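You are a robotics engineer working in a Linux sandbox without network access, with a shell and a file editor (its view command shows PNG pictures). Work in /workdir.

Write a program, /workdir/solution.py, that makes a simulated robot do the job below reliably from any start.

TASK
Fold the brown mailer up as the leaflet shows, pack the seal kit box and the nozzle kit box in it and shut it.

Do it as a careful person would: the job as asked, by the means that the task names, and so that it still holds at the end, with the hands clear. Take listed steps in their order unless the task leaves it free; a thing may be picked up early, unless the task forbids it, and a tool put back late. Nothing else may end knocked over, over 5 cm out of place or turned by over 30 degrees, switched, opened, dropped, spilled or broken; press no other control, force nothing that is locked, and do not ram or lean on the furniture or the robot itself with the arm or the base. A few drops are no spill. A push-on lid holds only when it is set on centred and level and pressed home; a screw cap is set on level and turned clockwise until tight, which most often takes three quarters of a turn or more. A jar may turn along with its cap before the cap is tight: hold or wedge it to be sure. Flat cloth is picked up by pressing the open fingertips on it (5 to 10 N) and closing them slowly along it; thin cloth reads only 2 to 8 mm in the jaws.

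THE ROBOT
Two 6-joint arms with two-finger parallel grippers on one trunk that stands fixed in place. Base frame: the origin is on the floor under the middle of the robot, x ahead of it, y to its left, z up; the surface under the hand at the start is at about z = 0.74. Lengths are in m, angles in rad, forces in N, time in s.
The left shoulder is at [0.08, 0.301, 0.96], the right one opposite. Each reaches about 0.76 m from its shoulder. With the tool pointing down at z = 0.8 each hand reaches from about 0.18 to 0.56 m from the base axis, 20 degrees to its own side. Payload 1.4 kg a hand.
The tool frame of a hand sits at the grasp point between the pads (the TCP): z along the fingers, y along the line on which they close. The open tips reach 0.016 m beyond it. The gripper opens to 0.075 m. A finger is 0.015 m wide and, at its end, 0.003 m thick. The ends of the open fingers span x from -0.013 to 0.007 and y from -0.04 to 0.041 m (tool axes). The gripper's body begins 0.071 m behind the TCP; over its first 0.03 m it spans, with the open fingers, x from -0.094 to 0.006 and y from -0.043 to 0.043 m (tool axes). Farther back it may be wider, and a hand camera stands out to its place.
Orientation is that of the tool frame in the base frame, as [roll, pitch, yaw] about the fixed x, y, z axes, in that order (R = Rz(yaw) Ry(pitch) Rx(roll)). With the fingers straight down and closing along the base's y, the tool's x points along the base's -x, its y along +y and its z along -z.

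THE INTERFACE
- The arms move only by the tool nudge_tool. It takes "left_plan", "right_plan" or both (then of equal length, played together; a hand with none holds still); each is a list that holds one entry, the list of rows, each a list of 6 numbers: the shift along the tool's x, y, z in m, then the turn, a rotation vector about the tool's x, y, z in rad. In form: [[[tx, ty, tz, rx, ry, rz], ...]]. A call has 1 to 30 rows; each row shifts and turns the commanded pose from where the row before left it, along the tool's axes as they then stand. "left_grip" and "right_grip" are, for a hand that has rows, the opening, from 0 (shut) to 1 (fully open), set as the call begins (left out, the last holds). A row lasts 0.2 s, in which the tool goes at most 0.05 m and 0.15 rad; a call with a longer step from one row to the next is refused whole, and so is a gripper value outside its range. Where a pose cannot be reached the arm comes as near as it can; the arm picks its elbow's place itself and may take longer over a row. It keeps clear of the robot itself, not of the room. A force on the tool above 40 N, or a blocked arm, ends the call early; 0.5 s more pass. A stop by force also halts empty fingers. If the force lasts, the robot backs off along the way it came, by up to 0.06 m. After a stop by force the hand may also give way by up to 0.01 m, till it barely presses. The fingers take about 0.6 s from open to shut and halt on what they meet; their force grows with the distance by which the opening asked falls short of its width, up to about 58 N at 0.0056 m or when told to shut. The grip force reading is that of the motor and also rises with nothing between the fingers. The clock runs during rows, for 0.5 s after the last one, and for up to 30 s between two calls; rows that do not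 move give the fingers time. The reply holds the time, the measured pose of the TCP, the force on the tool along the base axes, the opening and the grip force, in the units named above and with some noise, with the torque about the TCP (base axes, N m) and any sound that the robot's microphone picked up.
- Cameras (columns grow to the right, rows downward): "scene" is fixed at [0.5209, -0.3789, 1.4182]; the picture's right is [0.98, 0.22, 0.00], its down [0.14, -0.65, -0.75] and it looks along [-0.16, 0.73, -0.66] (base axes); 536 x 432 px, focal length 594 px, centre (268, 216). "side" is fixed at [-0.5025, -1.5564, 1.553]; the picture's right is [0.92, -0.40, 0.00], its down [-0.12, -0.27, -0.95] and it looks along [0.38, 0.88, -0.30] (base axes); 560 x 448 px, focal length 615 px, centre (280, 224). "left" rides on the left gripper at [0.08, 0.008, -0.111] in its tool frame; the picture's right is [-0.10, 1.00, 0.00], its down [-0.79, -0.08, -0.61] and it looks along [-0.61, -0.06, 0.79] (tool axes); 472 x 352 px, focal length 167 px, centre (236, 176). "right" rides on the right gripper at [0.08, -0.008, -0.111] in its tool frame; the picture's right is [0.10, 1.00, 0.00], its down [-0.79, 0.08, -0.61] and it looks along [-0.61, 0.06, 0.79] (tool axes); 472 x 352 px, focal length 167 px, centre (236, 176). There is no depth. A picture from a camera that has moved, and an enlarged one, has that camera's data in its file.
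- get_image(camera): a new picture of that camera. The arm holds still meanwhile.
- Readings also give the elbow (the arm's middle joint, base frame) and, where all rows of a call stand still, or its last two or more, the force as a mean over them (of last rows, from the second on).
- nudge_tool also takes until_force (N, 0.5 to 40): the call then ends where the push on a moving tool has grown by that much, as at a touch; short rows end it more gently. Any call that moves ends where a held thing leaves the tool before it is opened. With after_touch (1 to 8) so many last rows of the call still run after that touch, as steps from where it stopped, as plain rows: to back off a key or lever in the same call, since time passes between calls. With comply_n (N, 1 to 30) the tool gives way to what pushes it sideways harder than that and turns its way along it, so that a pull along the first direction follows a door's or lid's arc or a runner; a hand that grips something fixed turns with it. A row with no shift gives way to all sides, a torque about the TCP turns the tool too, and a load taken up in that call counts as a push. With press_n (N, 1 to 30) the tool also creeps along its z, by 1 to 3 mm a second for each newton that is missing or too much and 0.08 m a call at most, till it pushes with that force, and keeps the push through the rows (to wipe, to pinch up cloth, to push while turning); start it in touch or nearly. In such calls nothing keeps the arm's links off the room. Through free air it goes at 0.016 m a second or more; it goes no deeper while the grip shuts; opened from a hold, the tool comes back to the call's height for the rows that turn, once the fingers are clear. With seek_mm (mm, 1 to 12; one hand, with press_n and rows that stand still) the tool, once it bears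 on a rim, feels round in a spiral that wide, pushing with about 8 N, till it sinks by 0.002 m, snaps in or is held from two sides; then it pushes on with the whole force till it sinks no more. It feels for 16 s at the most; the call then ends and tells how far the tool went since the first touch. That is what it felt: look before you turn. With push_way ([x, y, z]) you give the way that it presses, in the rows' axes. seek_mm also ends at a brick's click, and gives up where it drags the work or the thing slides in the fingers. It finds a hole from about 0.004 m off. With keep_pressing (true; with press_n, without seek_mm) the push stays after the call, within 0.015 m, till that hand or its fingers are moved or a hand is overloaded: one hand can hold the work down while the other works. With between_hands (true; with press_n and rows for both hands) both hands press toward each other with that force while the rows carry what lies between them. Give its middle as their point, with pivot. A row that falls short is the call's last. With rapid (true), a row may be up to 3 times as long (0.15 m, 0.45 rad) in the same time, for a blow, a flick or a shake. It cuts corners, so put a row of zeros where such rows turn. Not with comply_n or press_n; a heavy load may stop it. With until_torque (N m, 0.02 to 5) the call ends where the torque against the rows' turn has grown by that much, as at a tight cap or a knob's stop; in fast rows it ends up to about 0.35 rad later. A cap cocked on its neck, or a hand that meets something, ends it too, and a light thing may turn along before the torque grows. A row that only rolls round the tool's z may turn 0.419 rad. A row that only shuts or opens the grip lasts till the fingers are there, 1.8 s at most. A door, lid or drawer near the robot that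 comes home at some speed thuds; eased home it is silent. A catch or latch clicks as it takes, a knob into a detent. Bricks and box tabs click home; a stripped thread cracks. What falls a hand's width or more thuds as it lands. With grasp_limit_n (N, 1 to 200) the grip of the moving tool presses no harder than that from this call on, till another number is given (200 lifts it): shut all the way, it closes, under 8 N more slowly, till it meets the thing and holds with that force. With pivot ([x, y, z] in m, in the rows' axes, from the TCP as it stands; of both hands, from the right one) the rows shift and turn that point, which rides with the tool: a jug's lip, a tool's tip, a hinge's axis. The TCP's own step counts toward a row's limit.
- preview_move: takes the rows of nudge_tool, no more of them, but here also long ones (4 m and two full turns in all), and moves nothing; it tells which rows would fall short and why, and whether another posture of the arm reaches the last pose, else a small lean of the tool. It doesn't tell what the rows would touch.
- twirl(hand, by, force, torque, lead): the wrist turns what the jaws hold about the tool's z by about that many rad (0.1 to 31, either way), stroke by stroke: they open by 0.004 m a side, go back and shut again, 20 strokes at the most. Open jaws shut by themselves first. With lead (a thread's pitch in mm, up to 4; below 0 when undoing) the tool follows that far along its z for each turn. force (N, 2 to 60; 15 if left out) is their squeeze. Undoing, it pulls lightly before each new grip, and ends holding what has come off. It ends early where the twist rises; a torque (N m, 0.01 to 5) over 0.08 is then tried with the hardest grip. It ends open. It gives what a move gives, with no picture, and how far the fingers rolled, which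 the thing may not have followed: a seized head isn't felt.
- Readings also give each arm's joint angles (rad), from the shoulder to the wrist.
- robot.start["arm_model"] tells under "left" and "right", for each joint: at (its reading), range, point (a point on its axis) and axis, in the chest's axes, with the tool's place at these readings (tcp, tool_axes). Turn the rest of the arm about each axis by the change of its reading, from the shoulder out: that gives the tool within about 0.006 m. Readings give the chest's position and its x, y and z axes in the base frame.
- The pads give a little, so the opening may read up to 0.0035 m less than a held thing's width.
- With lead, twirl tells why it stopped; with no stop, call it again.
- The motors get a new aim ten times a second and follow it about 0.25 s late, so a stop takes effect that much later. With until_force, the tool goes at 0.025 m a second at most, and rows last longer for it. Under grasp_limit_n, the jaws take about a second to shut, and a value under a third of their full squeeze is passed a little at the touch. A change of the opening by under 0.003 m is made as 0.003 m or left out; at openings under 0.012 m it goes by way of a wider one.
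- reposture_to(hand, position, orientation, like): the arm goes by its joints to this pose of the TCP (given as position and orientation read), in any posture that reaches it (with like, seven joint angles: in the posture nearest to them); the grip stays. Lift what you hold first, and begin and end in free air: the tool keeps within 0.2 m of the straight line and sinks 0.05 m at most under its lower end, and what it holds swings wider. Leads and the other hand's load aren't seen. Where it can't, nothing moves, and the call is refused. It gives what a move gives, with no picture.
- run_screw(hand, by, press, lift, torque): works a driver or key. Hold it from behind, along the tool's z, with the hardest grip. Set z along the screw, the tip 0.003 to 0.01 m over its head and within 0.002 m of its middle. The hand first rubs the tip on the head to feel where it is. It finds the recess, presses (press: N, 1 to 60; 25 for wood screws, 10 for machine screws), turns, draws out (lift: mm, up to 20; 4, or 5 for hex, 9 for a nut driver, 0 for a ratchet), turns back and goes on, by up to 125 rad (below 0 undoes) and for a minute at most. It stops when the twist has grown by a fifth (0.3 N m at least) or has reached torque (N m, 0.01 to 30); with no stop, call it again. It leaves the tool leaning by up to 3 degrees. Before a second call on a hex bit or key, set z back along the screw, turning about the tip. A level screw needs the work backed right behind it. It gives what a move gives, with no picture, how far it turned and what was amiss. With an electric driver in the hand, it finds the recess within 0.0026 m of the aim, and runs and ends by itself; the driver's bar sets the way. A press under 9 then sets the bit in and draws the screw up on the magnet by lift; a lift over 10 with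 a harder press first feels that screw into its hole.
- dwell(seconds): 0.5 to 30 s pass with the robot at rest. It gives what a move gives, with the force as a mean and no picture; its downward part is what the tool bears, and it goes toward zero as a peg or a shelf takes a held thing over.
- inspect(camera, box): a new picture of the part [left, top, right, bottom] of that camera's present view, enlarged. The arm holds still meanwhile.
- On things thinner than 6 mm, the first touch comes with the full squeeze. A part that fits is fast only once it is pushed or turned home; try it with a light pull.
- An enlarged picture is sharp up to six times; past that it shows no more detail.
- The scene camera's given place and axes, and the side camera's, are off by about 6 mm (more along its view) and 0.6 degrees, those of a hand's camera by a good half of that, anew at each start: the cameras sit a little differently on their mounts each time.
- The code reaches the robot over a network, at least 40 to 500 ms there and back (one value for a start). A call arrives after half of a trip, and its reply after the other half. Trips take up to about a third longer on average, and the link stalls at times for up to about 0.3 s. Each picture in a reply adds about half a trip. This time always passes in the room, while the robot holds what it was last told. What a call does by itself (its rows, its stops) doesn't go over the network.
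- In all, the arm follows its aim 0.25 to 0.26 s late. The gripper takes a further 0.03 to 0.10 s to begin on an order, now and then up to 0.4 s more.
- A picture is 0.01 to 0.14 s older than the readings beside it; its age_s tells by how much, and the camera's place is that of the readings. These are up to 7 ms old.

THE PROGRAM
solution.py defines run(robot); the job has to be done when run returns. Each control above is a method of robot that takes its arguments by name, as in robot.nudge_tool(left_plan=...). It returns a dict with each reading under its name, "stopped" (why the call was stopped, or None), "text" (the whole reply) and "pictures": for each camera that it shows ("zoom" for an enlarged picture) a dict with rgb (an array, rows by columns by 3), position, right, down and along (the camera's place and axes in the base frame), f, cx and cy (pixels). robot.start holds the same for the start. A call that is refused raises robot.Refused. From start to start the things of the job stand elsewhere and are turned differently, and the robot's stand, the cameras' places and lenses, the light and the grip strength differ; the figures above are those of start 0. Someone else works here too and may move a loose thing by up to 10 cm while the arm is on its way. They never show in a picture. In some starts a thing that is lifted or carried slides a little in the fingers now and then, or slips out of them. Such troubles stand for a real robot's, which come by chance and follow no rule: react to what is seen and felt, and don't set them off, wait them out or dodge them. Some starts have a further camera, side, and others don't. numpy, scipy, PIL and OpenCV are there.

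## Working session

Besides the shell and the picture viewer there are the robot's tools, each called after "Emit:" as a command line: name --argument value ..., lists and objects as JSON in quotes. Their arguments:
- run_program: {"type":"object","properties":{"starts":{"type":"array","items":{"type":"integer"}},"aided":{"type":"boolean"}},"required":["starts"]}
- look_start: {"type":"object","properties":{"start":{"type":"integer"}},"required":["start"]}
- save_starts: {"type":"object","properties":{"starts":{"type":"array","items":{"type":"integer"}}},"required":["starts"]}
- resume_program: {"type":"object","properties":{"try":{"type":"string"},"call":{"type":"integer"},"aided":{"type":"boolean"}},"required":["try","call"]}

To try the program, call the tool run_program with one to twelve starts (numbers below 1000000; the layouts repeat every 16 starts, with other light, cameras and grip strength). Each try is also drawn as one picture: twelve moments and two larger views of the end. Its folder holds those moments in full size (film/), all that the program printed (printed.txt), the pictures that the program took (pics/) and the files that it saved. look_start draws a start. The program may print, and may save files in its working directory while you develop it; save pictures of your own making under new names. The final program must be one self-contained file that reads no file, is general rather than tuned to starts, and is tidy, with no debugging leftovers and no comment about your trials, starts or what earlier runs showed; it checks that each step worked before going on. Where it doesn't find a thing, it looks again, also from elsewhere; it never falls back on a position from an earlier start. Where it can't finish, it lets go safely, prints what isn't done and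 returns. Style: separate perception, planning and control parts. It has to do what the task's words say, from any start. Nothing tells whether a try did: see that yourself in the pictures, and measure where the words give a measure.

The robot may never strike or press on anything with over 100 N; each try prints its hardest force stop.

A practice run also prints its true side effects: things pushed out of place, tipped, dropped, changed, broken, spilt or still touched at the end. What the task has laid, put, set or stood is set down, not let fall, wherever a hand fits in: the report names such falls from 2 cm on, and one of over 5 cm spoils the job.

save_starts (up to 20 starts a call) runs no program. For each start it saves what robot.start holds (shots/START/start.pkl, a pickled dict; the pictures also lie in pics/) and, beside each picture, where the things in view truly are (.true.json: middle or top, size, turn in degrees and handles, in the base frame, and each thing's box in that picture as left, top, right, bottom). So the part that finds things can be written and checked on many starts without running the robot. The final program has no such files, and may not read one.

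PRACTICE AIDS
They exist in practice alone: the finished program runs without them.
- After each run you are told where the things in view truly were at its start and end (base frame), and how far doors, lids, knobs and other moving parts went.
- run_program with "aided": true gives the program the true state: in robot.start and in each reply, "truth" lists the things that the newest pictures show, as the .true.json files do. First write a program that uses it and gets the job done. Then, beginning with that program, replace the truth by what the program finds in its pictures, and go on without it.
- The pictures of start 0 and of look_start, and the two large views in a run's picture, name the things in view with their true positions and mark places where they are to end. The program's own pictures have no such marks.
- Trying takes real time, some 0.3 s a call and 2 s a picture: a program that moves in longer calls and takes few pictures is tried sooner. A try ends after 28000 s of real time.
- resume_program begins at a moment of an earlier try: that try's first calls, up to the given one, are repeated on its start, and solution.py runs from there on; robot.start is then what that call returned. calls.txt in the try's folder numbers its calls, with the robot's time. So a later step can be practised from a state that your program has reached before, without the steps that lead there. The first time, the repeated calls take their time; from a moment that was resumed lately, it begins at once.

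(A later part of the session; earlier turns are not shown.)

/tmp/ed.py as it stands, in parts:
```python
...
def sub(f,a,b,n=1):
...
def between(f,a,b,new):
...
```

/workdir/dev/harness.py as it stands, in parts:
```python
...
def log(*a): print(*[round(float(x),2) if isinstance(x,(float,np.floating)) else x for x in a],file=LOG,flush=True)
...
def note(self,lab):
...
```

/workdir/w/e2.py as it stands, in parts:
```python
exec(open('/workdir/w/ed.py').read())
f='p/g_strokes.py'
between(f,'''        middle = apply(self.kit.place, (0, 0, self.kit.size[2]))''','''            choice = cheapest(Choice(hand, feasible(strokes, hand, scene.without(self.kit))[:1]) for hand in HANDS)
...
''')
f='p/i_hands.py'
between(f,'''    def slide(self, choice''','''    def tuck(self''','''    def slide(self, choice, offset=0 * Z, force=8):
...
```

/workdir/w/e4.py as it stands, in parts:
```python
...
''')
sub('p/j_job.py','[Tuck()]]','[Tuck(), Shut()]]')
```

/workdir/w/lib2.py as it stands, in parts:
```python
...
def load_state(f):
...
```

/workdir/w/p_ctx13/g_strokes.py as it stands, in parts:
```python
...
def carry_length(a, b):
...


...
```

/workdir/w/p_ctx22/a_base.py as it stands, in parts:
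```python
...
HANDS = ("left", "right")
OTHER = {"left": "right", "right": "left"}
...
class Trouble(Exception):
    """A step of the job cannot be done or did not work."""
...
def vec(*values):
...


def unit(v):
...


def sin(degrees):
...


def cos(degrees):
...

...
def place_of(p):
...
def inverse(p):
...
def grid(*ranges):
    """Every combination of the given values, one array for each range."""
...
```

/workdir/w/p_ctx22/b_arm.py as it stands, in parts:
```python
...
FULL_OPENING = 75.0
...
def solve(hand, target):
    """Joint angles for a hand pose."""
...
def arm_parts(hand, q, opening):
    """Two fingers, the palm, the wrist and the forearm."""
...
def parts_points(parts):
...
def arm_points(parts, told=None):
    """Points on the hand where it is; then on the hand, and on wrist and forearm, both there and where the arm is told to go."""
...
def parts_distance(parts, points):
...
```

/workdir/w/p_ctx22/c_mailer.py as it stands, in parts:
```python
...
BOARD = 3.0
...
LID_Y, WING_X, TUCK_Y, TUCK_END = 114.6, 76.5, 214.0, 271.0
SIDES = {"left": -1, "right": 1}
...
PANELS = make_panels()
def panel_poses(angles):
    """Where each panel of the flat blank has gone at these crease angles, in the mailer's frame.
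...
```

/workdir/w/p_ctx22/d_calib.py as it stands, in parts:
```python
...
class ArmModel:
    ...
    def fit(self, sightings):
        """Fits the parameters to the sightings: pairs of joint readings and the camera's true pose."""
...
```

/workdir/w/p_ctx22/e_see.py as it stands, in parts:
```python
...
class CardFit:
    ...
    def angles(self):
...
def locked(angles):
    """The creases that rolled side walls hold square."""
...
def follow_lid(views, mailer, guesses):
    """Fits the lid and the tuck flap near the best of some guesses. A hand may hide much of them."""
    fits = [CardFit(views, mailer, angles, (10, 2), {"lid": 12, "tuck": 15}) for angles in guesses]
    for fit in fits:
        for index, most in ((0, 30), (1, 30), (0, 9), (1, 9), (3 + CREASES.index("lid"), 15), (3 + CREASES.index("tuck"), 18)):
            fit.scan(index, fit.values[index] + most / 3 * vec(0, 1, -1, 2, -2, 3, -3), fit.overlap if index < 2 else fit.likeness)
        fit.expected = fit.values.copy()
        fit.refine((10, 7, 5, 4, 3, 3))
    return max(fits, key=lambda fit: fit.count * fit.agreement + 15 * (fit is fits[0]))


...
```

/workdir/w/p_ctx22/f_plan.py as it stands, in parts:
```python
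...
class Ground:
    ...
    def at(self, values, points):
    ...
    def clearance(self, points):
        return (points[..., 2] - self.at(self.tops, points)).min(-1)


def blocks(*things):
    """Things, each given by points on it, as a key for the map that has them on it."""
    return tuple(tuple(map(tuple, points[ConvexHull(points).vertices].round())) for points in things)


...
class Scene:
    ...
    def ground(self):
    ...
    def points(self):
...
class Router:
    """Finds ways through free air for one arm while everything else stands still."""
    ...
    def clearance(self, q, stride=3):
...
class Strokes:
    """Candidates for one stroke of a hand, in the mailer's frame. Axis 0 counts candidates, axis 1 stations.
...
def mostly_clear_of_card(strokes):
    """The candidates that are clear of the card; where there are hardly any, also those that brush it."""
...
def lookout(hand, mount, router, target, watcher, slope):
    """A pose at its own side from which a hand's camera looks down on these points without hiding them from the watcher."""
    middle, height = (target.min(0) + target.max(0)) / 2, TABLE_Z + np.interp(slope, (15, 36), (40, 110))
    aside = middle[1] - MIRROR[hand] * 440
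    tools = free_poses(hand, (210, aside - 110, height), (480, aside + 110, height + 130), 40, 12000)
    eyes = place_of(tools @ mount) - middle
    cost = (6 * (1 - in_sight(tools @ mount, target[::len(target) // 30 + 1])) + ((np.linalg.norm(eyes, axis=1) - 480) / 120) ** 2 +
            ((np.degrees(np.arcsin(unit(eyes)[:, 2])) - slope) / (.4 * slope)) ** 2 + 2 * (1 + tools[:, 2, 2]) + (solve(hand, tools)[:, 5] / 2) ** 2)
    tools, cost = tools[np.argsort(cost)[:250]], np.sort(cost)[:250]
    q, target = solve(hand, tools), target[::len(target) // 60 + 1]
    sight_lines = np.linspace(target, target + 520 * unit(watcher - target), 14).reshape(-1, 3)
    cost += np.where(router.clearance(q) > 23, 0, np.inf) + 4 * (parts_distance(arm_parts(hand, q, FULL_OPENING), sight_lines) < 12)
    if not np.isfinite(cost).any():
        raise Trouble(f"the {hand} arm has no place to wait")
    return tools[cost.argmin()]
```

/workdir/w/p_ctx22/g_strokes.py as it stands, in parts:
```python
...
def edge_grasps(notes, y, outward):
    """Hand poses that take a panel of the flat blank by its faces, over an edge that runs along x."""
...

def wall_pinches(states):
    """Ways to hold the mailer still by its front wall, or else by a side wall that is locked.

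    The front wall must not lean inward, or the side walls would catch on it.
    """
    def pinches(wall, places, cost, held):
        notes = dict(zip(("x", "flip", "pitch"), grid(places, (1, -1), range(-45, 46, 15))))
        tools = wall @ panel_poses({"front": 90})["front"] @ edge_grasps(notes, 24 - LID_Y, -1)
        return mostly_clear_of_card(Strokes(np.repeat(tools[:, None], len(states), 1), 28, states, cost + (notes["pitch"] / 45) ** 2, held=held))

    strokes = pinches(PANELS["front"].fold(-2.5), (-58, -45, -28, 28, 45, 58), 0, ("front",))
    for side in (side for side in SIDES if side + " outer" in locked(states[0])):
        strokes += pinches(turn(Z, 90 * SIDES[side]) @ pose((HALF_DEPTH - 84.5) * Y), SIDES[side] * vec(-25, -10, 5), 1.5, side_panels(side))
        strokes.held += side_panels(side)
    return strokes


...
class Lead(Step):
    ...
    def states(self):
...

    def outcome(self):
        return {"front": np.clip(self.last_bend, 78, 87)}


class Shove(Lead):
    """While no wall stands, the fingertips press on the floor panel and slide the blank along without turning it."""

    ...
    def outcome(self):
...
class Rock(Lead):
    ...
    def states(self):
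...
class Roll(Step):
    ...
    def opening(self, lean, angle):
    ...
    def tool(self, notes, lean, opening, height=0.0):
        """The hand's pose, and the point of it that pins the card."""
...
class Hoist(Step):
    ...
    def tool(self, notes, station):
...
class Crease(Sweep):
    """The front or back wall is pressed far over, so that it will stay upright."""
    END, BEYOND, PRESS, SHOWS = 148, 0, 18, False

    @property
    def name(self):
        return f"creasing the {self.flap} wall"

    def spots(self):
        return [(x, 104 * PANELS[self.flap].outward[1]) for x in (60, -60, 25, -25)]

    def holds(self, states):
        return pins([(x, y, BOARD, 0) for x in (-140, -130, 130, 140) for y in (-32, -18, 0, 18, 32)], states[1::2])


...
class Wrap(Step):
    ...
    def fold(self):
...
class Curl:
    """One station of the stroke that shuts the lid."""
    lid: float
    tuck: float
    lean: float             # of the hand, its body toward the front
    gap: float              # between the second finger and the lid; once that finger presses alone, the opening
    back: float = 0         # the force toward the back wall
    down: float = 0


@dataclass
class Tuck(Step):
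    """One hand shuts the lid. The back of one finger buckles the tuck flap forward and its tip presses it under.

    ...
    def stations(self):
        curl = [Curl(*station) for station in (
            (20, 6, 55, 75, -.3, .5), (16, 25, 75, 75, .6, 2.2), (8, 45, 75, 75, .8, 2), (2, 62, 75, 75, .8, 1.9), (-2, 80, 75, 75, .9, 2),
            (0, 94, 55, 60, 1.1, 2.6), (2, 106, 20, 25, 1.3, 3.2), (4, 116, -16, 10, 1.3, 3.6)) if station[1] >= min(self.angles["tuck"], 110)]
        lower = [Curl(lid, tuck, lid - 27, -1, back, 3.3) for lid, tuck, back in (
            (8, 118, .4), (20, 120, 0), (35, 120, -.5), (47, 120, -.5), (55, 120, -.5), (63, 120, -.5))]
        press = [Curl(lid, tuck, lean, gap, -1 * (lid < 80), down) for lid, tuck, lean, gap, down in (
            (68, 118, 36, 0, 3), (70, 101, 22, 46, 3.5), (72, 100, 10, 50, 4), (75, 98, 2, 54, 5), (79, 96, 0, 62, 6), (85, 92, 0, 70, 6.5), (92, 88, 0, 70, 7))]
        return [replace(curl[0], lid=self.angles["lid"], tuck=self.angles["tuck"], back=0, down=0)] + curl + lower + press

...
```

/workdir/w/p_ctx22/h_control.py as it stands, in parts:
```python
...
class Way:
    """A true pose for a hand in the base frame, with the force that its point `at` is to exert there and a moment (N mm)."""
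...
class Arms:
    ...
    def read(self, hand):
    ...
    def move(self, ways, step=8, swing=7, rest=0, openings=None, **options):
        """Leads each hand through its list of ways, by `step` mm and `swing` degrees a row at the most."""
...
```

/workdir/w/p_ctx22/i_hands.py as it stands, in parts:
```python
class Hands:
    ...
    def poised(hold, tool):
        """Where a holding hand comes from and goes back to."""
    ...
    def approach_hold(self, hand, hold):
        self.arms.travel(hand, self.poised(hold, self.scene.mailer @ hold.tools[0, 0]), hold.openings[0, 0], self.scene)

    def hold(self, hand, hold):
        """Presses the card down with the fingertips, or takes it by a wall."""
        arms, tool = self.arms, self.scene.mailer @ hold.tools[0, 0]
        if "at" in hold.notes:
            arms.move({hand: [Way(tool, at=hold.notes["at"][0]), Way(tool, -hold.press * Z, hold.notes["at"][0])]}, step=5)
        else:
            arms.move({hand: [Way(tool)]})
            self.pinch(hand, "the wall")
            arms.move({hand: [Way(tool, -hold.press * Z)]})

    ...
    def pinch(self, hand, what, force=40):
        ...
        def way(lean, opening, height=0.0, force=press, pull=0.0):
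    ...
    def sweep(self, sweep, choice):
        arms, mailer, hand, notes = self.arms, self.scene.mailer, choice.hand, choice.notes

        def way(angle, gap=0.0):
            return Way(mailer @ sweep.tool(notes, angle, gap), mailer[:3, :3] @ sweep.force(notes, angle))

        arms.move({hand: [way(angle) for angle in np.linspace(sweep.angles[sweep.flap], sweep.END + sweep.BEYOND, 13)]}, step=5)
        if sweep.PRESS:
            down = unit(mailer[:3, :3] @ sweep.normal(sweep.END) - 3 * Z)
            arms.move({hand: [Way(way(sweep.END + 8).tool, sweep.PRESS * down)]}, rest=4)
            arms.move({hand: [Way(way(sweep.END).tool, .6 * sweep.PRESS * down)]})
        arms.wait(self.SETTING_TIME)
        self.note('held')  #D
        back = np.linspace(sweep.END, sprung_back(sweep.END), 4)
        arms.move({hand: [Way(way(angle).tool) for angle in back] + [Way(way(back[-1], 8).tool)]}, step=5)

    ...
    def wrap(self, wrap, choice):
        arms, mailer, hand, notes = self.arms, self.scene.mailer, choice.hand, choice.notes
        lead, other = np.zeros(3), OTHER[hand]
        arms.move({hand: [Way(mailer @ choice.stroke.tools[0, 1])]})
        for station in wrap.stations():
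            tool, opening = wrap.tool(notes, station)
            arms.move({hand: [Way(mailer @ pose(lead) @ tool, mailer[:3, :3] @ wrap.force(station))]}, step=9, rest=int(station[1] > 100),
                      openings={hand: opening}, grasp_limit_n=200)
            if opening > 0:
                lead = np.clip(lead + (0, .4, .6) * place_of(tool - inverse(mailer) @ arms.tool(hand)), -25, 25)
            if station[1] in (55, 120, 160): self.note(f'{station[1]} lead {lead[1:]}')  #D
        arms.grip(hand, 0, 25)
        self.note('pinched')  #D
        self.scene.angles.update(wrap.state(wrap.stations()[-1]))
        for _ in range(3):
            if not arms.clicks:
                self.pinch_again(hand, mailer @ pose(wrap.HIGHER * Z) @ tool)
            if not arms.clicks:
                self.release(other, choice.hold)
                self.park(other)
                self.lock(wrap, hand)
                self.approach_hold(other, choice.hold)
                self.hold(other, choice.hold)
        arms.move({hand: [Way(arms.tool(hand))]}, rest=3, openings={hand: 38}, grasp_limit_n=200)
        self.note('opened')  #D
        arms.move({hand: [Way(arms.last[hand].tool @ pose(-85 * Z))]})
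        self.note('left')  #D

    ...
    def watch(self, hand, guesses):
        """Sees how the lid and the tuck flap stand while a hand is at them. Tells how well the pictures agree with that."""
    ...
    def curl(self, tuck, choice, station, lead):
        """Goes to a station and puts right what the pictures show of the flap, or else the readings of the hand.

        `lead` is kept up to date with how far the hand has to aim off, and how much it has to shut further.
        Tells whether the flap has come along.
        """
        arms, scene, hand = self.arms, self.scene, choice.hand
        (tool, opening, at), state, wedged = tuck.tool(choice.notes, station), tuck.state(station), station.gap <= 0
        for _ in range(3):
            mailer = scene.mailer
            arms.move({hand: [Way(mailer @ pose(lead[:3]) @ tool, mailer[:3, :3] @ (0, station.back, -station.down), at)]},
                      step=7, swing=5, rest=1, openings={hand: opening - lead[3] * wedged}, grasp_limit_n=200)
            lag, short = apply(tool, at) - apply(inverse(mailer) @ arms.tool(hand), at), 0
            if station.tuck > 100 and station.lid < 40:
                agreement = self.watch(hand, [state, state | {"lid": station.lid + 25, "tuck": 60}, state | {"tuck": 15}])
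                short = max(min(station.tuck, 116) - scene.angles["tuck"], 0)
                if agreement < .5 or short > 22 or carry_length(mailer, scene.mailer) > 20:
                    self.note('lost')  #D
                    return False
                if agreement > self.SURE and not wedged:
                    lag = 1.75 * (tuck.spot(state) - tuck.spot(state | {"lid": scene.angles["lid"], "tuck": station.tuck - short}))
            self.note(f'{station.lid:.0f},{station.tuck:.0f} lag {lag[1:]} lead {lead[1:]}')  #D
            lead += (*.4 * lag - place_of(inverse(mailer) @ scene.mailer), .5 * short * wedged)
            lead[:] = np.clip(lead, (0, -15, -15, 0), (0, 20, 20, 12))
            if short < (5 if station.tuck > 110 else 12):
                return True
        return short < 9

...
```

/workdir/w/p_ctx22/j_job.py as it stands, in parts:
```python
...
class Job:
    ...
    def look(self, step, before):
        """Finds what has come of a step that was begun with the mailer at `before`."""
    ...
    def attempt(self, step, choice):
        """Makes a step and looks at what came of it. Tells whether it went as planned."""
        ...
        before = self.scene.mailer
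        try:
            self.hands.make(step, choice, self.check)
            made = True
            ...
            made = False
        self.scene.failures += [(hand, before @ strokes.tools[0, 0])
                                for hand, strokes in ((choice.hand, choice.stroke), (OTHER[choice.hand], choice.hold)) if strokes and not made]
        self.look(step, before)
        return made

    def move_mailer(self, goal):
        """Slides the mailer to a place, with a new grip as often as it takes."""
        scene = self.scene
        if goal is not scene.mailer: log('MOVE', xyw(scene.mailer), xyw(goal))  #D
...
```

```bash
cd /workdir; cat > /tmp/e1.py <<'E'
exec(open('/workdir/w/ed.py').read())
# 1 crease
sub('p/g_strokes.py','END, BEYOND, PRESS, SHOWS = 148, 0, 18, False','END, BEYOND, PRESS, SHOWS = 148, 0, 20.5, False')
sub('p/g_strokes.py','return [(x, 104 * PANELS[self.flap].outward[1])','return [(x, 97 * PANELS[self.flap].outward[1])')
sub('p/i_hands.py','''            arms.move({hand: [Way(way(sweep.END).tool, .6 * sweep.PRESS * down)]})
''','''            arms.move({hand: [Way(way(sweep.END).tool, .6 * sweep.PRESS * down)]})
            if (way(sweep.END).tool - arms.tool(hand))[2, 3] > 18:
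                raise Trouble("the fingertips have slipped off the card")
''')
sub('p/j_job.py','''        self.scene.failures += [(hand, before @ strokes.tools[0, 0])
                                for hand, strokes in ((choice.hand, choice.stroke), (OTHER[choice.hand], choice.hold)) if strokes and not made]
        self.look(step, before)
        return made
''','''        self.look(step, before)
        failed = [(OTHER[choice.hand], choice.hold)] if choice.hold and not made else []
        failed += [] if made and step.done(self.scene) else [(choice.hand, choice.stroke)]
        self.scene.failures += [(hand, before @ strokes.tools[0, 0]) for hand, strokes in failed]
        return made
''')
sub('p/g_strokes.py','''    def outcome(self):
        return {"front": np.clip(self.last_bend, 78, 87)}
''','''    def outcome(self):
        return {"front": np.clip(self.last_bend, 78, 87)}

    def done(self, scene):
        return True
''')
# 2 wrap
sub('p/i_hands.py','''            if opening > 0:
                lead = np.clip(lead + (0, .4, .6) * place_of(tool - inverse(mailer) @ arms.tool(hand)), -25, 25)
''','''            lag = place_of(tool - inverse(mailer) @ arms.tool(hand))
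            if np.linalg.norm(lag) > 28:
                raise Trouble("the finger has jammed")
            lead = np.clip(lead + (0, .4, .6) * lag * (opening > 0), -25, 25)
''')
sub('p/i_hands.py','''        self.note('pinched')  #D
''','''        self.note('pinched')  #D
        if abs(arms.opening(hand) - 3 * BOARD) > 2.5:
            raise Trouble("the rolled wall is not between the fingers")
''')
between('p/g_strokes.py','def wall_pinches(states):','''    for side in (side for side in SIDES if side + " outer" in locked''','''def wall_pinches(states):
    """Ways to hold the mailer still by its front wall, or else by a side wall that is locked.

    The last station is where the wall is taken. The front wall is then stood just short of upright, or the side walls would catch on it.
    """
    def pinches(wall, places, cost, held, lean=0):
        notes = dict(zip(("x", "flip", "pitch"), grid(places, (1, -1), range(-45, 46, 15))))
        tools = [wall @ panel_poses({"front": 90 + angle})["front"] @ edge_grasps(notes, 24 - LID_Y, -1) for angle in [0] * len(states) + [lean]]
        return mostly_clear_of_card(Strokes(np.stack(tools, 1), 28, states + states[:1], cost + (notes["pitch"] / 45) ** 2, held=held))

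    lean = states[0]["front"] - 87.5
    strokes = pinches(PANELS["front"].fold(-2.5), (-58, -45, -28, 28, 45, 58), 0, ("front",), lean - np.clip(lean, -6, 6))
''')
sub('p/i_hands.py','''self.poised(hold, self.scene.mailer @ hold.tools[0, 0]), hold.openings[0, 0], self.scene)''','''self.poised(hold, self.scene.mailer @ hold.tools[0, -1]), hold.openings[0, 0], self.scene)''')
sub('p/i_hands.py','''            arms.move({hand: [Way(tool)]})
            self.pinch(hand, "the wall")
''','''            arms.move({hand: [Way(self.scene.mailer @ hold.tools[0, -1])]})
            self.pinch(hand, "the wall")
''')
E
python3 /tmp/e1.py; grep -n "lag\b" p/i_hands.py | head -20; python3 - <<'E'
import glob,re
import numpy as np
v=[]
for f in sorted(glob.glob('runs/10[345]_*/log.txt')+glob.glob('runs/09[13]_*/log.txt')):
    t=open(f).read().split('\n'); hand=None
    for i,l in enumerate(t):
        if l.startswith('STEP rolling in'): hand=re.search(r'wall (left|right)',l)[1][0].upper(); cur=[]
        m=re.search(r'\] (55|120|160) lead \[([^]]*)\].*'+(hand or 'X')+r' err\[([^]]*)\]',l)
        if m:
            lead=np.r_[0,np.array(m[2].split(),float)]; e=np.array(m[3].split(),float)
            cur.append((int(m[1]),e,lead))
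        if '] pinched' in l:
            m=re.search(hand+r' err\[[^]]*\] w([\d.]+)',l)
            if m and 7<float(m[1])<11:
                for s,e,lead in cur: v.append((np.linalg.norm(e+lead),abs(e[0]),s,f.split('/')[1]))
v.sort(reverse=True); print([(round(float(a)),round(float(b)),s,f) for a,b,s,f in v[:10]])
E
```

```text
186:            lag = place_of(tool - inverse(mailer) @ arms.tool(hand))
187:            if np.linalg.norm(lag) > 28:
189:            lead = np.clip(lead + (0, .4, .6) * lag * (opening > 0), -25, 25)
281:            lag, short = apply(tool, at) - apply(inverse(mailer) @ arms.tool(hand), at), 0
289:                    lag = 1.75 * (tuck.spot(state) - tuck.spot(state | {"lid": scene.angles["lid"], "tuck": station.tuck - short}))
290:            self.note(f'{station.lid:.0f},{station.tuck:.0f} lag {lag[1:]} lead {lead[1:]}')  #D
291:            lead += (*.4 * lag - place_of(inverse(mailer) @ scene.mailer), .5 * short * wedged)
[(48, 18, 120, '105_start112'), (21, 16, 55, '093_start82'), (12, 11, 55, '105_start127'), (12, 11, 55, '105_start112'), (11, 11, 160, '093_start82'), (10, 10, 160, '105_start112'), (9, 9, 120, '093_start82'), (8, 7, 55, '091_start73'), (7, 7, 55, '093_start89'), (7, 7, 55, '104_start101')]
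```

```bash
cd /workdir; grep -n -A14 "STEP rolling in the right" runs/105_start112/log.txt | cut -c1-190 | head -70; grep -n -A8 "STEP rolling in" runs/105_start98/log.txt | cut -c1-190 | head -12
```

```text
185:STEP rolling in the right side wall right 8.5 y=-6.0 flip=1.0 pitch=-30.0 steep=1.0
186-   [647] 55 lead [ -3.1 -18.2] L err[-1.6  1.5  3. ] w2.7 R err[-10.6   5.4  23.3] w75.1 
187-   [651] 120 lead [-24. -25.] L err[-12.1   9.    2.6] w2.7 R err[-18.5  32.1  68. ] w60.3 
188-   ! 652 stopped in row 3 (right hand): the held thing left the tool; the commanded pose is now the measured one
189-   [655] 160 lead [-20.4 -25. ] L err[-10.9   7.6   2.4] w2.5 R err[-9.5 19.7 27.2] w29.2 
190-   ! 657 stopped in row 2 (right hand): the held thing left the tool; the commanded pose is now the measured one
191-   ! 659 stopped in row 2 (right hand): the held thing left the tool; the commanded pose is now the measured one
192-   [661] pinched L err[-7.8  8.7  2. ] w2.5 R err[-8.7 19.3 29. ] w8.8 
193-   [666] again L err[-6.4  8.5  2.2] w2.5 R err[-17.3  -1.6   0.4] w10.1 
194-   settled left 5.33 1.69
195-   [672] rolled 0 clicks 0 roll [-1.   0.1  0.3] R err[ 0.3 -4.5 -4.4] w8.5 
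196-   [673] rolled 3 clicks 0 roll [-1.  -2.7  0.9] R err[-1.9 -5.3 -3.8] w8.5 
197-   [674] rolled 7 clicks 0 roll [-1.4 -5.4  0.8] R err[-5.1 -5.4 -3.9] w8.6 
198-   [675] rolled 11 clicks 0 roll [-2.3 -8.   0. ] R err[-8.4 -4.9 -4.3] w9.9 
199-   [676] rolled 15 clicks 0 roll [ -3.  -11.   -0.4] R err[-11.   -4.5  -5. ] w12.4 
--
225:STEP rolling in the right side wall right 7.2 y=-6.0 flip=1.0 pitch=-30.0 steep=0.0
226-   settled right 9.65 0.88
227-   [756] 120 lead [0.9 4.3] L err[-2.4  1.3  2. ] w2.7 R err[ 4.6 -1.  -3.5] w49.1 
228-   [759] 160 lead [-0.9 -1.2] L err[-2.4  1.4  2. ] w2.7 R err[0.6 1.8 1.6] w29.2 
229-   [763] pinched L err[-2.5  1.3  2. ] w2.7 R err[0.2 1.2 0.7] w8.5 
230-   [768] again L err[-2.3  1.1  2. ] w2.7 R err[-2.  -1.5 -7.1] w8.6 
231-   [774] rolled 0 clicks 0 roll [-1.  -0.5  0.2] R err[ 2.  -4.  -4.8] w8.6 
232-   [775] rolled 3 clicks 0 roll [-0.5 -3.5  0.3] R err[ 1.8 -2.7 -4.7] w9.2 
233-   [776] rolled 7 clicks 0 roll [-0.7 -6.1 -0.4] R err[-1.8 -3.  -4.6] w10.4 
234-   [777] rolled 11 clicks 0 roll [-0.9 -9.8 -0.5] R err[-3.9 -2.2 -5.1] w13.9 
235-   [778] rolled 15 clicks 0 roll [ -0.8 -13.2  -0.3] R err[-5.9 -1.6 -5.8] w17.1 
236-   [779] rolled 19 clicks 0 roll [ -0.7 -16.5  -0.4] R err[-8.6 -1.1 -6.9] w20.2 
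237-   [780] unrolled R err[ 1.9 -2.7 -9.9] w8.8 
238-   [790] again L err[-2.9  0.6  0.8] w2.7 R err[ 6.5 -5.6 -8.2] w8.5 
239-   [796] rolled 0 clicks 0 roll [-1.4  0.1  0.2] R err[ 0.5 -4.  -5.8] w8.5 
--
261:STEP rolling in the right side wall right 7.7 y=-6.0 flip=1.0 pitch=-30.0 steep=0.0
262-   [858] 120 lead [-1.3 -2.3] L err[-2.7  0.4 -0.1] w2.7 R err[4.2 2.1 3.1] w49.1 
263-   [861] 160 lead [-3.  -7.7] L err[-2.8  0.4 -0.1] w2.7 R err[0.3 3.3 7.9] w29.2 
264-   [865] pinched L err[-2.7  0.4 -0.1] w2.7 R err[0.1 2.1 4.8] w8.6 
265-   [870] again L err[-2.7  0.3 -0.2] w2.7 R err[-1.5 -1.6 -3.2] w8.6 
266-   [876] rolled 0 clicks 0 roll [-0.8 -0.1  0.2] R err[ 1.7 -4.7 -4.9] w8.6 
267-   [877] rolled 3 clicks 0 roll [-0.9 -3.   0.4] R err[ 0.4 -4.8 -4.5] w8.8 
268-   [878] rolled 7 clicks 0 roll [-1.1 -5.7 -0.2] R err[-2.9 -2.8 -4.7] w10.1 
269-   [879] rolled 11 clicks 0 roll [-1.2 -9.6 -0.6] R err[-4.6 -2.5 -5.1] w13.7 
270-   [880] rolled 15 clicks 0 roll [ -1.2 -12.6  -0.4] R err[-7.2 -2.5 -6. ] w16.6 
271-   [881] rolled 19 clicks 0 roll [ -1.1 -16.   -0.5] R err[-10.1  -2.1  -7. ] w20.0 
272-   [882] unrolled R err[ 3.3 -1.5 -7.7] w8.8 
273-   [892] again L err[-3.  -0.1 -0.3] w2.7 R err[ 6.6 -4.5 -3.5] w8.8 
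274-   [898] rolled 0 clicks 0 roll [-1.2 -0.1  0.1] R err[ 0.5 -4.8 -5.3] w8.8 
275-   [899] rolled 3 clicks 0 roll [-1.  -3.2  0. ] R err[ 0.5 -3.7 -5.3] w9.4 
--
296:STEP rolling in the right side wall right 8.0 y=-6.0 flip=1.0 pitch=-30.0 steep=0.0
297-   [961] 120 lead [-10.8 -25. ] L err[-3.   0.  -0.3] w2.7 R err[-35.2  14.7  53.2] w50.8 
298-   [964] 160 lead [-19.4 -25. ] L err[-2.9  0.  -0.3] w2.7 R err[-30.2  23.7  50.4] w29.2 
299-   [968] pinched L err[-3.  -0.1 -0.3] w2.7 R err[-21.5  30.8  45.5] w0.0 
300-   [973] again L err[-2.6 -0.1 -0.3] w2.7 R err[-62.2  25.2  58.9] w0.0 
301-   [979] rolled 0 clicks 0 roll [-0.2 -0.1  0.2] R err[ 0.4 -2.6 -0.8] w0.0 
302-   [980] rolled 3 clicks 0 roll [ 0.4 -3.8  1. ] R err[ 0.8 -2.2  0.3] w0.0 
303-   [981] rolled 7 clicks 0 roll [-0.7 -9.7  1.7] R err[ 6.4 -5.9  0.4] w0.0 
304-   ! 982 stopped in row 5 (right hand): the force on the tool passed its limit at 40 N (the readings are from after the stop); the commanded pose is now the measured one
305-TROUBLE a move ended early: stopped in row 5 (right hand): the force on the tool passed its limit at 40 N (the readings are from after the stop); the commanded pose is now the measured o
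306-   [983] trouble R err[0. 0. 0.] w0.0 dM=[ 51.3 -23.5   6.9] ro=87 rt=63 ri=87
307-   settled right 9.92 2.19
308-   look55 [990] t=2529 ag=0.80/507 dM=[ 68.6 -31.8   5.2] ri=9 ERR [-1.9  0.3  0. ] rt+40 ri-58
309-   look56 [995] t=2535 ag=0.94/704 dM=[ 0.9 -0.3  0.2] ri=26 ERR [-1.  -0.   0.3] rt+40
310-    fit_kit seal kit box [221.7 572.2  83. ] [58.2 97.4]
--
314:STEP rolling in the right side wall right 6.7 y=-6.0 flip=1.0 pitch=-30.0 steep=0.0
315-   [1012] 120 lead [-0.9 -4.8] L err[-4.2  1.2 -1.4] w2.7 R err[1.4 1.3 6. ] w51.8 
316-   [1015] 160 lead [-1.8 -5.7] L err[-4.1  1.  -1.4] w2.7 R err[-2.8  1.8  5.6] w29.5 
317-   [1019] pinched L err[-3.9  1.2 -1.4] w2.7 R err[-2.1 -0.3  3.1] w8.6 
318-   [1024] again L err[-3.7  1.3 -1.4] w2.7 R err[-3.8 -1.3 -0.9] w8.8 
319-   [1030] rolled 0 clicks 0 roll [-0.6  0.1  0.4] R err[ 0.5 -3.2 -2.6] w8.8 
148:STEP rolling in the left side wall left 4.8 y=-12.0 flip=-1.0 pitch=-25.0 steep=0.0
149-   [520] 55 lead [ -0.4 -12.5] L err[-0.7  1.5 19. ] w74.5 R err[ 1.2 -0.4  1.8] w2.8 
150-   [524] 120 lead [ -7.7 -25. ] L err[-0.4 12.1 32.5] w49.7 R err[1.4 0.1 1.6] w2.8 
151-   [527] 160 lead [-19.9 -25. ] L err[-30.5  26.1  34.6] w42.1 R err[2.4 2.6 1.4] w2.8 
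152-   [531] pinched L err[-21.2  34.7  37.5] w42.6 R err[2.6 1.6 1.5] w2.8 
153-   [536] again L err[-43.2  29.5  39.4] w40.3 R err[4.1 4.3 1.4] w2.8 
154-   [542] rolled 0 clicks 0 roll [-0.8  0.2  0.2] L err[-2.1 -3.4 -2.6] w40.9 
155-   [543] rolled 3 clicks 0 roll [-1.7  5.   0.1] L err[-6.5 -6.  -4.2] w39.6 
156-   [544] rolled 7 clicks 0 roll [-1.9  9.5 -0.8] L err[-3.7 -6.4 -2.6] w39.6 
--
188:STEP rolling in the left side wall left 3.8 y=-9.0 flip=-1.0 pitch=-30.0 steep=0.0
189-TROUBLE the wall is not in the right hand
```

```bash
cd /workdir; for r in runs/105_* ; do echo "$r: $(grep -A60 'STEP shutting the lid' $r/log.txt | grep -A1 'seen' | grep -v '^--' | paste - - | sed -E 's/ +seen ([-0-9]+),([-0-9]+) ag=([0-9.]+)\S* dy=(\S+) true ([-0-9]+),([-0-9]+).*\] ([-0-9]+),([0-9]+) lag.*/\7:\1,\2(\5,\6)\3/' | grep -E '^(8|20|35):' | tr '\n' ' ' | cut -c1-260)"; done; grep -A75 'STEP shutting the lid' runs/105_start115/log.txt | cut -c1-150 | sed -n 14,40p
```

```text
runs/105_start112: 8:6,117(7,119)0.92 20:21,118(19,120)0.91 35:32,122(30,122)0.85 
runs/105_start114: 
runs/105_start115: 8:7,123(8,124)0.95 20:17,115(15,128)0.96 35:19,135(18,138)0.96 
runs/105_start116: 8:6,122(6,123)0.96 20:16,114(14,128)0.95 35:29,129(26,131)0.98 
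runs/105_start117: 8:11,109(11,110)0.94 8:12,113(11,115)0.96 20:25,111(22,118)0.96 35:38,115(36,122)0.94 
runs/105_start118: 8:9,117(10,119)0.96 20:14,120(13,125)0.98 8:4,120(2,124)0.99 20:17,117(14,126)0.95 35:28,115(27,127)0.85 
runs/105_start121: 8:8,117(8,119)0.90 20:17,117(15,128)0.94 35:29,129(26,129)0.89 
runs/105_start122: 8:4,115(5,118)0.93 20:19,120(16,120)0.94 35:33,119(31,120)0.94 
runs/105_start124: 8:6,117(7,118)0.79 20:20,119(17,121)0.78 35:32,120(31,120)0.91 
runs/105_start126: 8:10,113(10,114)0.93 20:22,116(20,116)0.89 35:36,116(34,116)0.87 
runs/105_start127: 8:4,117(5,125)0.90 20:18,129(16,127)0.89 35:28,121(26,131)0.90 
runs/105_start98: 
   [920] 8,118 lag [-3.3  5.8] lead [ 0.7 -2.8  0. ] L err[ 0.5  2.7 -2.6] w43.2 
   seen 17,115 ag=0.96/331/1.5 dy=-1 true 15,128 r45 r2[-42.6  -0.1]
   [923] 20,120 lag [-3.9  4.2] lead [-0.4 -0.5  0. ] L err[ 0.9  4.2 -3.6] w42.6 
   seen 19,135 ag=0.96/263/1.2 dy=-12 true 18,138 r54 r2[-44.5   2.7]
   [926] 35,120 lag [-4.7  0.9] lead [-1.1  1.2  0.7] L err[-1.5  5.9 -1.9] w39.3 
   [927] 47,120 lag [-18.6  -3.6] lead [9.  1.5 0.7] L err[0.8 9.4 2.6] w40.3 
   [928] 55,120 lag [-9.1 -6.3] lead [1.5 0.1 0.7] L err[0.4 7.4 6.6] w40.3 
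   [929] 63,120 lag [-6.8 -7.8] lead [-2.1 -2.4  0.7] L err[ 0.7  8.6 10.7] w40.6 
   [930] 68,118 lag [ -5.9 -10.2] lead [-4.8 -5.5  0.7] L err[ 0.9 10.1 16.6] w43.2 
   [931] 70,101 lag [-10.5  -9.5] lead [-7.2 -9.6  0.7] L err[ 1.2 18.5 17.2] w46.9 
   [932] 72,100 lag [-16.8  -7.7] lead [-11.4 -13.4   0.7] L err[ 1.7 28.7 18.4] w51.2 
   [933] 75,98 lag [-7.6 -2.6] lead [-15.  -15.    0.7] L err[ 4.9 22.8 15.6] w54.5 
   [934] 79,96 lag [-9.5 -2.7] lead [-15.  -15.    0.7] L err[ 5.  24.6 14.9] w62.4 
   [935] 85,92 lag [-8.9 -5.9] lead [-15.  -15.    0.7] L err[ 5.8 24.  18.2] w68.3 
   [936] 92,88 lag [ -8.8 -12.4] lead [-15.  -15.    0.7] L err[ 6.  23.9 24.7] w68.3 
   [940] risen (13.191799124773127, 1.7236061495934343) L err[ -6.8   2.8 -10.7] w69.0 
   seen 84,77 ag=0.11/27/6.5 dy=-21 true 8,120 r82 r2[-36.2  13.7]
   settled left 12.05 1.61
   settled left 24.1 5.68
   look82 [947] t=2278 ag=0.00/0 dM=[65.5 39.6 -6.2] lid=92 tuck=88 ERR [ 133.3 -388.1  -53.6] lid+61 tuck-45
   ! 952 heard: thud, thud
   settled left 13.78 4.28
   look83 [955] t=2297 ag=0.00/0 dM=[-11.8 -50.2   6.6]  ERR [163.4 122.7  67.6] 
   look84 [964] t=2320 ag=0.00/0 dM=[-37.3 -29.4  -2.1]  ERR [207.6  74.3  89.9] 
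   look85 [973] t=2344 ag=0.00/0 dM=[48.8  1.6 -8.1]  ERR [239.9  34.5  52.4] 
   look86 [981] t=2363 ag=0.00/0 dM=[-24.3 -12.9  -6. ]  ERR [206.  -52.6  66.4] 
   ASKEW 0.0
```

```bash
cd /workdir; cat > /tmp/e2.py <<'E'
exec(open('/workdir/w/ed.py').read())
sub('p/e_see.py','key=lambda fit: fit.count * fit.agreement + 15 * (fit is fits[0]))','key=lambda fit: fit.met.sum() + 10 * (fit is fits[0]))')
sub('p/g_strokes.py','''            (8, 118, .4), (20, 120, 0), (35, 120, -.5), (47, 120, -.5), (55, 120, -.5), (63, 120, -.5))]''',
'''            (8, 118, .4), (14, 119, .2), (20, 120, 0), (27, 120, -.3), (35, 120, -.5), (41, 120, -.5), (47, 120, -.5), (55, 120, -.5), (63, 120, -.5))]''')
sub('p/g_strokes.py','''    back: float = 0         # the force toward the back wall
    down: float = 0
''','''    back: float = 0         # the force toward the back wall
    down: float = 0

    @property
    def watched(self):
        return self.tuck > 100 and (self.lid < 10 or self.lid in (20, 35, 47))
''')
sub('p/i_hands.py','''            if station.tuck > 100 and station.lid < 40:
                agreement = self.watch(hand, [state, state | {"lid": station.lid + 25, "tuck": 60}, state | {"tuck": 15}])
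                short = max(min(station.tuck, 116) - scene.angles["tuck"], 0)
                if agreement < .5 or short > 22 or carry_length(mailer, scene.mailer) > 20:
''','''            if station.watched:
                agreement = self.watch(hand, [state, state | {"lid": station.lid + 25, "tuck": 60}, state | {"tuck": 15}])
                short = max(min(station.tuck, 116) - scene.angles["tuck"], 0)
                lost = short > (22 if station.lid < 10 else 45) or station.lid > 10 and abs(scene.angles["lid"] - station.lid) > 11.5
                short *= station.lid < 10
                if lost or agreement < .5 or carry_length(mailer, scene.mailer) > 20:
''')
E
python3 /tmp/e2.py; grep -n "\.met\b" p/e_see.py | head; sed -n '/def agreement/,+6p' p/e_see.py; cat w/tk2.py | head -30; ls w/*.py | tr '\n' ' '
```

```text
262:        self.all_edges, self.met, self.shown = all_edges, met, shown | met
268:        met, shown = (dict(zip(PANELS, np.bincount(owners, counted, len(PANELS)))) for counted in (self.met, self.shown))
326:        return other if other.met.sum() > fit.met.sum() + 40 else fit
339:    return max(fits, key=lambda fit: fit.met.sum() + 10 * (fit is fits[0]))
import glob,re
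for d in sorted(glob.glob('runs/10[45]_*')):
    L=open(d+'/log.txt').read().split('STEP ')
    for part in L:
        if not part.startswith('shutting'): continue
        out=[];seen=''
        for l in part.split('\n')[1:]:
            m=re.search(r'seen (\S+) .*dy=(\S+) true (\S+) r(\S+) r2\[ *(\S+) +(\S+)\]',l)
            if m: seen=f"s{m[1]} t{m[3]} r{m[4]} dy{m[2]}"; continue
            m=re.search(r'\] (\d+),(\d+) lag \[ *(\S+) +(\S+) *\] lead \[ *(\S+) +(\S+) +(\S+) *\]',l)
            if m and int(m[2])>=116 and int(m[1])<=47: out.append(f"{m[1]}:[{float(m[3]):.0f} {float(m[4]):.0f}] {seen}"); seen=''
            if 'lost' in l: out.append('LOST '+seen)
        print(d[9:],part.split('\n')[0][17:],'\n     ',' | '.join(out))
w/aud.py w/burn.py w/burn2.py w/col.py w/dg.py w/dg2.py w/e1.py w/e2.py w/e3.py w/e4.py w/ed.py w/fl.py w/fl2.py w/fl3.py w/fmap.py w/fr.py w/fr2.py w/geo.py w/grip.py w/h50.py w/k0.py w/kf.py w/kits.py w/kv.py w/lib.py w/lib2.py w/lk.py w/lk2.py w/locks.py w/maps.py w/ortho.py w/outline.py w/pk.py w/probe_fit.py w/probe_gen.py w/ro.py w/rolls.py w/s84.py w/sn.py w/solution_064.py w/t1.py w/t10.py w/t11.py w/t12.py w/t13.py w/t14.py w/t15.py w/t16.py w/t17.py w/t2.py w/t3.py w/t4.py w/t5.py w/t6.py w/t7.py w/t8.py w/t9.py w/t98.py w/t_a.py w/t_b.py w/t_c.py w/t_f.py w/t_f2.py w/t_see.py w/tk.py w/tk2.py w/tl.py w/truth.py w/tucks.py w/u1.py w/u2.py w/u3.py w/u4.py w/u5.py w/u6.py w/walls.py w/x1.py w/x2.py w/x3.py w/x4.py w/x5.py w/x6.py w/x7.py 
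```

```bash
cd /workdir; cat > /tmp/l1.py <<'E'
exec(open('/workdir/w/lib2.py').read())
import glob
np.set_printoptions(precision=0,suppress=True,linewidth=200)
for f in sorted(glob.glob('runs/105_*/24.st')+glob.glob('runs/104_*/24.st')):
    sc,kits,d=load_state(f); out=''
    for (hand,slope),(place,tool) in d['lookouts'].items():
        if slope not in (15,36): continue
        q=solve(hand,tool[None]); P=parts_points(arm_parts(hand,q,FULL_OPENING))[0]
        g=sc.ground
        cl=[min(g.clearance(P+r*vec(cos(a),sin(a),0)) for a in range(0,360,45)) for r in (0,30,60)]
        out+=f' | {hand[0]}{slope} {place_of(tool)-(0,0,740)} cl {np.clip(cl,-999,999)}'
    print(f[5:18],out)
E
python3 /tmp/l1.py; grep -i "touch\|leaflet\|leant" runs/105_start126/*.txt | head -5
```

```text
104_start101/  | r36 [ 398. -624.  232.] cl [180.  85.  10.] | l36 [385.  66. 236.] cl [999. 999. 999.] | l15 [479.  82. 102.] cl [999. 999. 999.] | r15 [ 389. -653.  136.] cl [  17.  -59. -137.]
104_start102/  | r36 [ 246. -587.  215.] cl [32. 18.  8.] | l36 [385. 129. 236.] cl [999. 999. 999.] | l15 [323. 202.  51.] cl [999. 999. 999.] | r15 [ 290. -573.  145.] cl [ 22.  -0. -14.]
104_start103/  | r36 [ 256. -479.  198.] cl [108.  65.  20.] | l36 [301. 215. 221.] cl [999. 999. 999.] | l15 [323. 250.  51.] cl [999. 999. 999.] | r15 [ 264. -558.  125.] cl [ 32.  12. -27.]
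104_start104/  | r36 [ 370. -333.  232.] cl [288. 203. 146.] | l36 [328. 347. 191.] cl [258. 164.  63.] | r15 [ 272. -452.  131.] cl [  35.  -22. -107.] | l15 [333. 330.  79.] cl [999. 233. 158.]
104_start107/  | r36 [ 256. -461.  198.] cl [84. 44.  4.] | l36 [347. 251. 234.] cl [999. 999. 999.] | l15 [442. 269.  73.] cl [999. 999. 217.] | r15 [ 370. -498.  128.] cl [ 76.  23. -49.]
104_start109/  | r36 [ 256. -399.  198.] cl [121.  91.  61.] | l36 [377. 271. 213.] cl [999. 999. 352.] | l15 [405. 365. 131.] cl [251. 179.  76.] | r15 [ 349. -486.  132.] cl [  17.  -67. -103.]
104_start110/  | r36 [ 288. -316.  164.] cl [326. 248. 161.] | l36 [330. 353. 216.] cl [291. 196. 106.] | l15 [436. 395. 124.] cl [ 87.   1. -63.] | r15 [ 270. -340.   66.] cl [168.  95.  50.]
104_start111/  | r36 [ 349. -592.  219.] cl [ 32. -13. -26.] | l36 [385. 146. 236.] cl [999. 999. 999.] | l15 [448. 215. 126.] cl [999. 999. 999.] | r15 [ 261. -661.  168.] cl [ 57. -11. -62.]
104_start96/2  | r36 [ 329. -187.  231.] cl [146. 121. 118.] | l36 [331. 538. 211.] cl [999. 999. 999.] | r15 [ 348. -203.   99.] cl [ 26. -23. -49.] | l15 [251. 566.  96.] cl [999. 999. 999.]
104_start97/2  | r36 [ 310. -368.  191.] cl [99. 61. 42.] | l36 [280. 351. 171.] cl [287. 242. 139.] | l15 [239. 342.  82.] cl [194. 119.  14.] | r15 [ 342. -364.  152.] cl [ 73. -15. -32.]
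105_start112/  | r36 [ 322. -153.  230.] cl [105.  60.  56.] | l36 [331. 551. 211.] cl [999. 999. 999.] | r15 [ 329. -304.  102.] cl [ 47.  -7. -29.] | l15 [251. 569.  96.] cl [999. 999. 999.]
105_start116/  | r36 [ 322. -183.  230.] cl [217. 150.  88.] | l36 [407. 520. 216.] cl [999. 999. 999.] | r15 [ 348. -233.   99.] cl [ 45.  19. -53.] | l15 [251. 535.  96.] cl [999. 999. 999.]
105_start117/  | r36 [ 325. -526.  195.] cl [250. 215. 155.] | l36 [301. 201. 221.] cl [999. 999. 999.] | l15 [384. 298.  53.] cl [  41.  -63. -131.] | r15 [ 405. -530.   90.] cl [112.  25. -65.]
105_start118/  | r36 [ 406. -541.  172.] cl [219. 160.  86.] | l36 [301. 182. 221.] cl [999. 999. 999.] | r15 [ 308. -506.  142.] cl [142.  92.  30.] | l15 [418. 211. 132.] cl [999. 242. 182.]
105_start121/  | r36 [ 298. -465.  196.] cl [ 92.  -4. -39.] | l36 [377. 249. 213.] cl [999. 999. 999.] | l15 [323. 315.  51.] cl [999. 155. 101.] | r15 [ 223. -546.  136.] cl [ 43. -56. -98.]
105_start122/  | r36 [ 256. -391.  198.] cl [108.  48.  18.] | l36 [347. 322. 234.] cl [999. 999. 999.] | l15 [323. 332.  51.] cl [999. 138.  54.] | r15 [ 264. -476.  125.] cl [ 34.   1. -42.]
105_start124/  | r36 [ 222. -452.  237.] cl [102.  25. -21.] | l36 [347. 282. 234.] cl [999. 999. 999.] | l15 [383. 324.  54.] cl [999. 999. 162.] | r15 [ 242. -473.  144.] cl [ 50. -23. -89.]
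105_start126/  | r36 [ 310. -374.  191.] cl [230. 156.  82.] | l36 [347. 352. 234.] cl [999. 368. 265.] | l15 [405. 407. 131.] cl [ 23. -29. -66.] | r15 [ 334. -389.   56.] cl [  34.  -64. -136.]
105_start127/  | r36 [ 256. -494.  198.] cl [ 20. -26. -38.] | l36 [301. 203. 221.] cl [999. 999. 999.] | r15 [ 387. -468.  157.] cl [106.   7. -33.] | l15 [383. 301.  54.] cl [999. 188. 113.]
```

```bash
cd /workdir; cat > /tmp/e3.py <<'E'
exec(open('/workdir/w/ed.py').read())
sub('p/f_plan.py','''    tools, cost = tools[np.argsort(cost)[:250]], np.sort(cost)[:250]
    q, target = solve(hand, tools), target[::len(target) // 60 + 1]
    sight_lines = np.linspace(target, target + 520 * unit(watcher - target), 14).reshape(-1, 3)
    cost += np.where(router.clearance(q) > 23, 0, np.inf) + 4 * (parts_distance(arm_parts(hand, q, FULL_OPENING), sight_lines) < 12)
''','''    tools, cost = tools[np.argsort(cost)[:400]], np.sort(cost)[:400]
    q, target = solve(hand, tools), target[::len(target) // 60 + 1]
    parts, sight_lines = arm_parts(hand, q, FULL_OPENING), np.linspace(target, target + 520 * unit(watcher - target), 14).reshape(-1, 3)
    cost += np.where(router.clearance(q) > 23, 0, np.inf) + 4 * (parts_distance(parts, sight_lines) < 12)
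    cost += sum(weight * router.ground.threat(parts_points(parts), overhang) for overhang, weight in ((30, 6), (60, 1.5)))
''')
sub('p/f_plan.py','''        return (points[..., 2] - self.at(self.tops, points)).min(-1)
''','''        return (points[..., 2] - self.at(self.tops, points)).min(-1)

    def threat(self, points, overhang):
        """From 0 to 1: how surely these points would touch a thing that leans out by so much over its place on the map."""
        room = np.min([self.clearance(points + overhang * vec(cos(way), sin(way), 0)) for way in range(0, 360, 45)], 0)
        return np.clip(-room / 20, 0, 1)
''')
E
python3 /tmp/e3.py; cat > /tmp/l2.py <<'E'
exec(open('/workdir/w/lib2.py').read())
import glob,time
np.set_printoptions(precision=0,suppress=True,linewidth=200)
for f in sorted(glob.glob('runs/105_*/24.st')+glob.glob('runs/104_*/24.st')):
    sc,kits,d=load_state(f); out=''; t=time.time()
    for slope in (15,36,48):
      for hand in HANDS:
        o=OTHER[hand]; ot=d['lookouts'][o,36][1]
        other=arm_points(arm_parts(o,solve(o,ot),75.),arm_parts(o,solve(o,ot),75.))
        router=Router(hand,75,sc,other)
        tool=lookout(hand,d['models'][hand]['mount'],router,sc.points(),place_of(d['cam']),slope)
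        q=solve(hand,tool[None]); P=parts_points(arm_parts(hand,q,FULL_OPENING))[0]
        g=sc.ground; e=place_of(tool@d['models'][hand]['mount'])-sc.points().mean(0)
        cl=[min(g.clearance(P+r*vec(cos(a),sin(a),0)) for a in range(0,360,45)) for r in (30,60)]
        out+=f' |{hand[0]}{np.degrees(np.arcsin(unit(e)[2])):.0f} d{np.linalg.norm(e):.0f} {np.clip(cl,-99,99)}'
    print(f[5:18],out,f'{time.time()-t:.1f}')
E
python3 /tmp/l2.py
```

```text
104_start101/  |l18 d468 [99. 99.] |r17 d417 [  7. -88.] |l31 d500 [99. 99.] |r44 d504 [70. 19.] |l37 d478 [99. 99.] |r44 d504 [70. 19.] 1.0
104_start102/  |l14 d455 [99. 99.] |r21 d464 [64. 11.] |l36 d529 [99. 99.] |r31 d502 [99. 99.] |l36 d529 [99. 99.] |r31 d502 [99. 99.] 0.8
104_start103/  |l16 d525 [99. 99.] |r19 d488 [18. -2.] |l36 d527 [99. 99.] |r31 d489 [68. 23.] |l36 d527 [99. 99.] |r31 d489 [68. 23.] 0.9
104_start104/  |l14 d457 [99. 99.] |r22 d489 [18. 30.] |l36 d531 [99. 99.] |r36 d482 [99. 79.] |l36 d531 [99. 99.] |r36 d482 [99. 79.] 0.9
104_start107/  |l16 d528 [99. 99.] |r21 d481 [57. -8.] |l36 d528 [99. 99.] |r29 d488 [93. 21.] |l40 d517 [99. 99.] |r29 d488 [93. 21.] 1.0
104_start109/  |l14 d460 [99. 99.] |r19 d507 [ 1. -0.] |l35 d532 [99. 99.] |r30 d504 [91. 61.] |l35 d532 [99. 99.] |r30 d504 [91. 61.] 1.1
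104_start110/  |l18 d529 [99. 53.] |r17 d486 [95. 58.] |l31 d504 [99. 99.] |r36 d478 [99. 89.] |l31 d504 [99. 99.] |r36 d478 [99. 89.] 1.0
104_start111/  |l14 d467 [99. 99.] |r17 d496 [ 52. -50.] |l35 d536 [99. 99.] |r30 d519 [39. 43.] |l35 d536 [99. 99.] |r40 d504 [99. 99.] 1.0
104_start96/2  |l18 d484 [99. 99.] |r17 d544 [27. 12.] |l27 d472 [99. 99.] |r36 d523 [99. 99.] |l42 d492 [99. 99.] |r39 d517 [99. 99.] 1.0
104_start97/2  |l14 d450 [99. 99.] |r21 d480 [49.  6.] |l33 d494 [99. 99.] |r31 d520 [81. 33.] |l38 d510 [99. 99.] |r32 d518 [99. 48.] 1.0
105_start112/  |l18 d489 [99. 99.] |r18 d618 [64. 34.] |l30 d474 [99. 99.] |r35 d484 [99. 68.] |l42 d490 [99. 99.] |r39 d520 [55. 52.] 1.1
105_start116/  |l18 d487 [99. 99.] |r16 d546 [67. 37.] |l33 d490 [99. 99.] |r36 d496 [15.  0.] |l33 d490 [99. 99.] |r39 d520 [99. 93.] 1.0
105_start117/  |l14 d475 [99. 99.] |r19 d480 [70.  3.] |l30 d502 [99. 99.] |r31 d501 [99. 99.] |l38 d538 [99. 99.] |r31 d501 [99. 99.] 1.1
105_start118/  |l14 d473 [99. 99.] |r22 d490 [50.  1.] |l35 d541 [99. 99.] |r32 d497 [99. 99.] |l39 d536 [99. 99.] |r32 d497 [99. 99.] 1.2
105_start121/  |l17 d476 [99. 99.] |r24 d486 [ 24. -11.] |l36 d526 [99. 99.] |r35 d475 [99. 32.] |l36 d526 [99. 99.] |r35 d475 [99. 32.] 1.1
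105_start122/  |l16 d528 [99. 99.] |r22 d480 [14. 23.] |l36 d526 [99. 99.] |r32 d484 [52.  5.] |l36 d526 [99. 99.] |r32 d484 [52.  5.] 1.1
105_start124/  |l15 d516 [99. 99.] |r22 d529 [ -9. -45.] |l35 d536 [99. 99.] |r30 d508 [33.  6.] |l35 d536 [99. 99.] |r30 d508 [33.  6.] 1.1
105_start126/  |l14 d450 [99. 49.] |r19 d484 [99. 98.] |l36 d526 [99. 99.] |r35 d472 [99. 99.] |l36 d526 [99. 99.] |r35 d472 [99. 99.] 1.1
105_start127/  |l15 d513 [99. 99.] |r21 d490 [  7. -33.] |l37 d523 [99. 99.] |r28 d499 [38. 23.] |l37 d523 [99. 99.] |r35 d489 [99. 65.] 1.0
```

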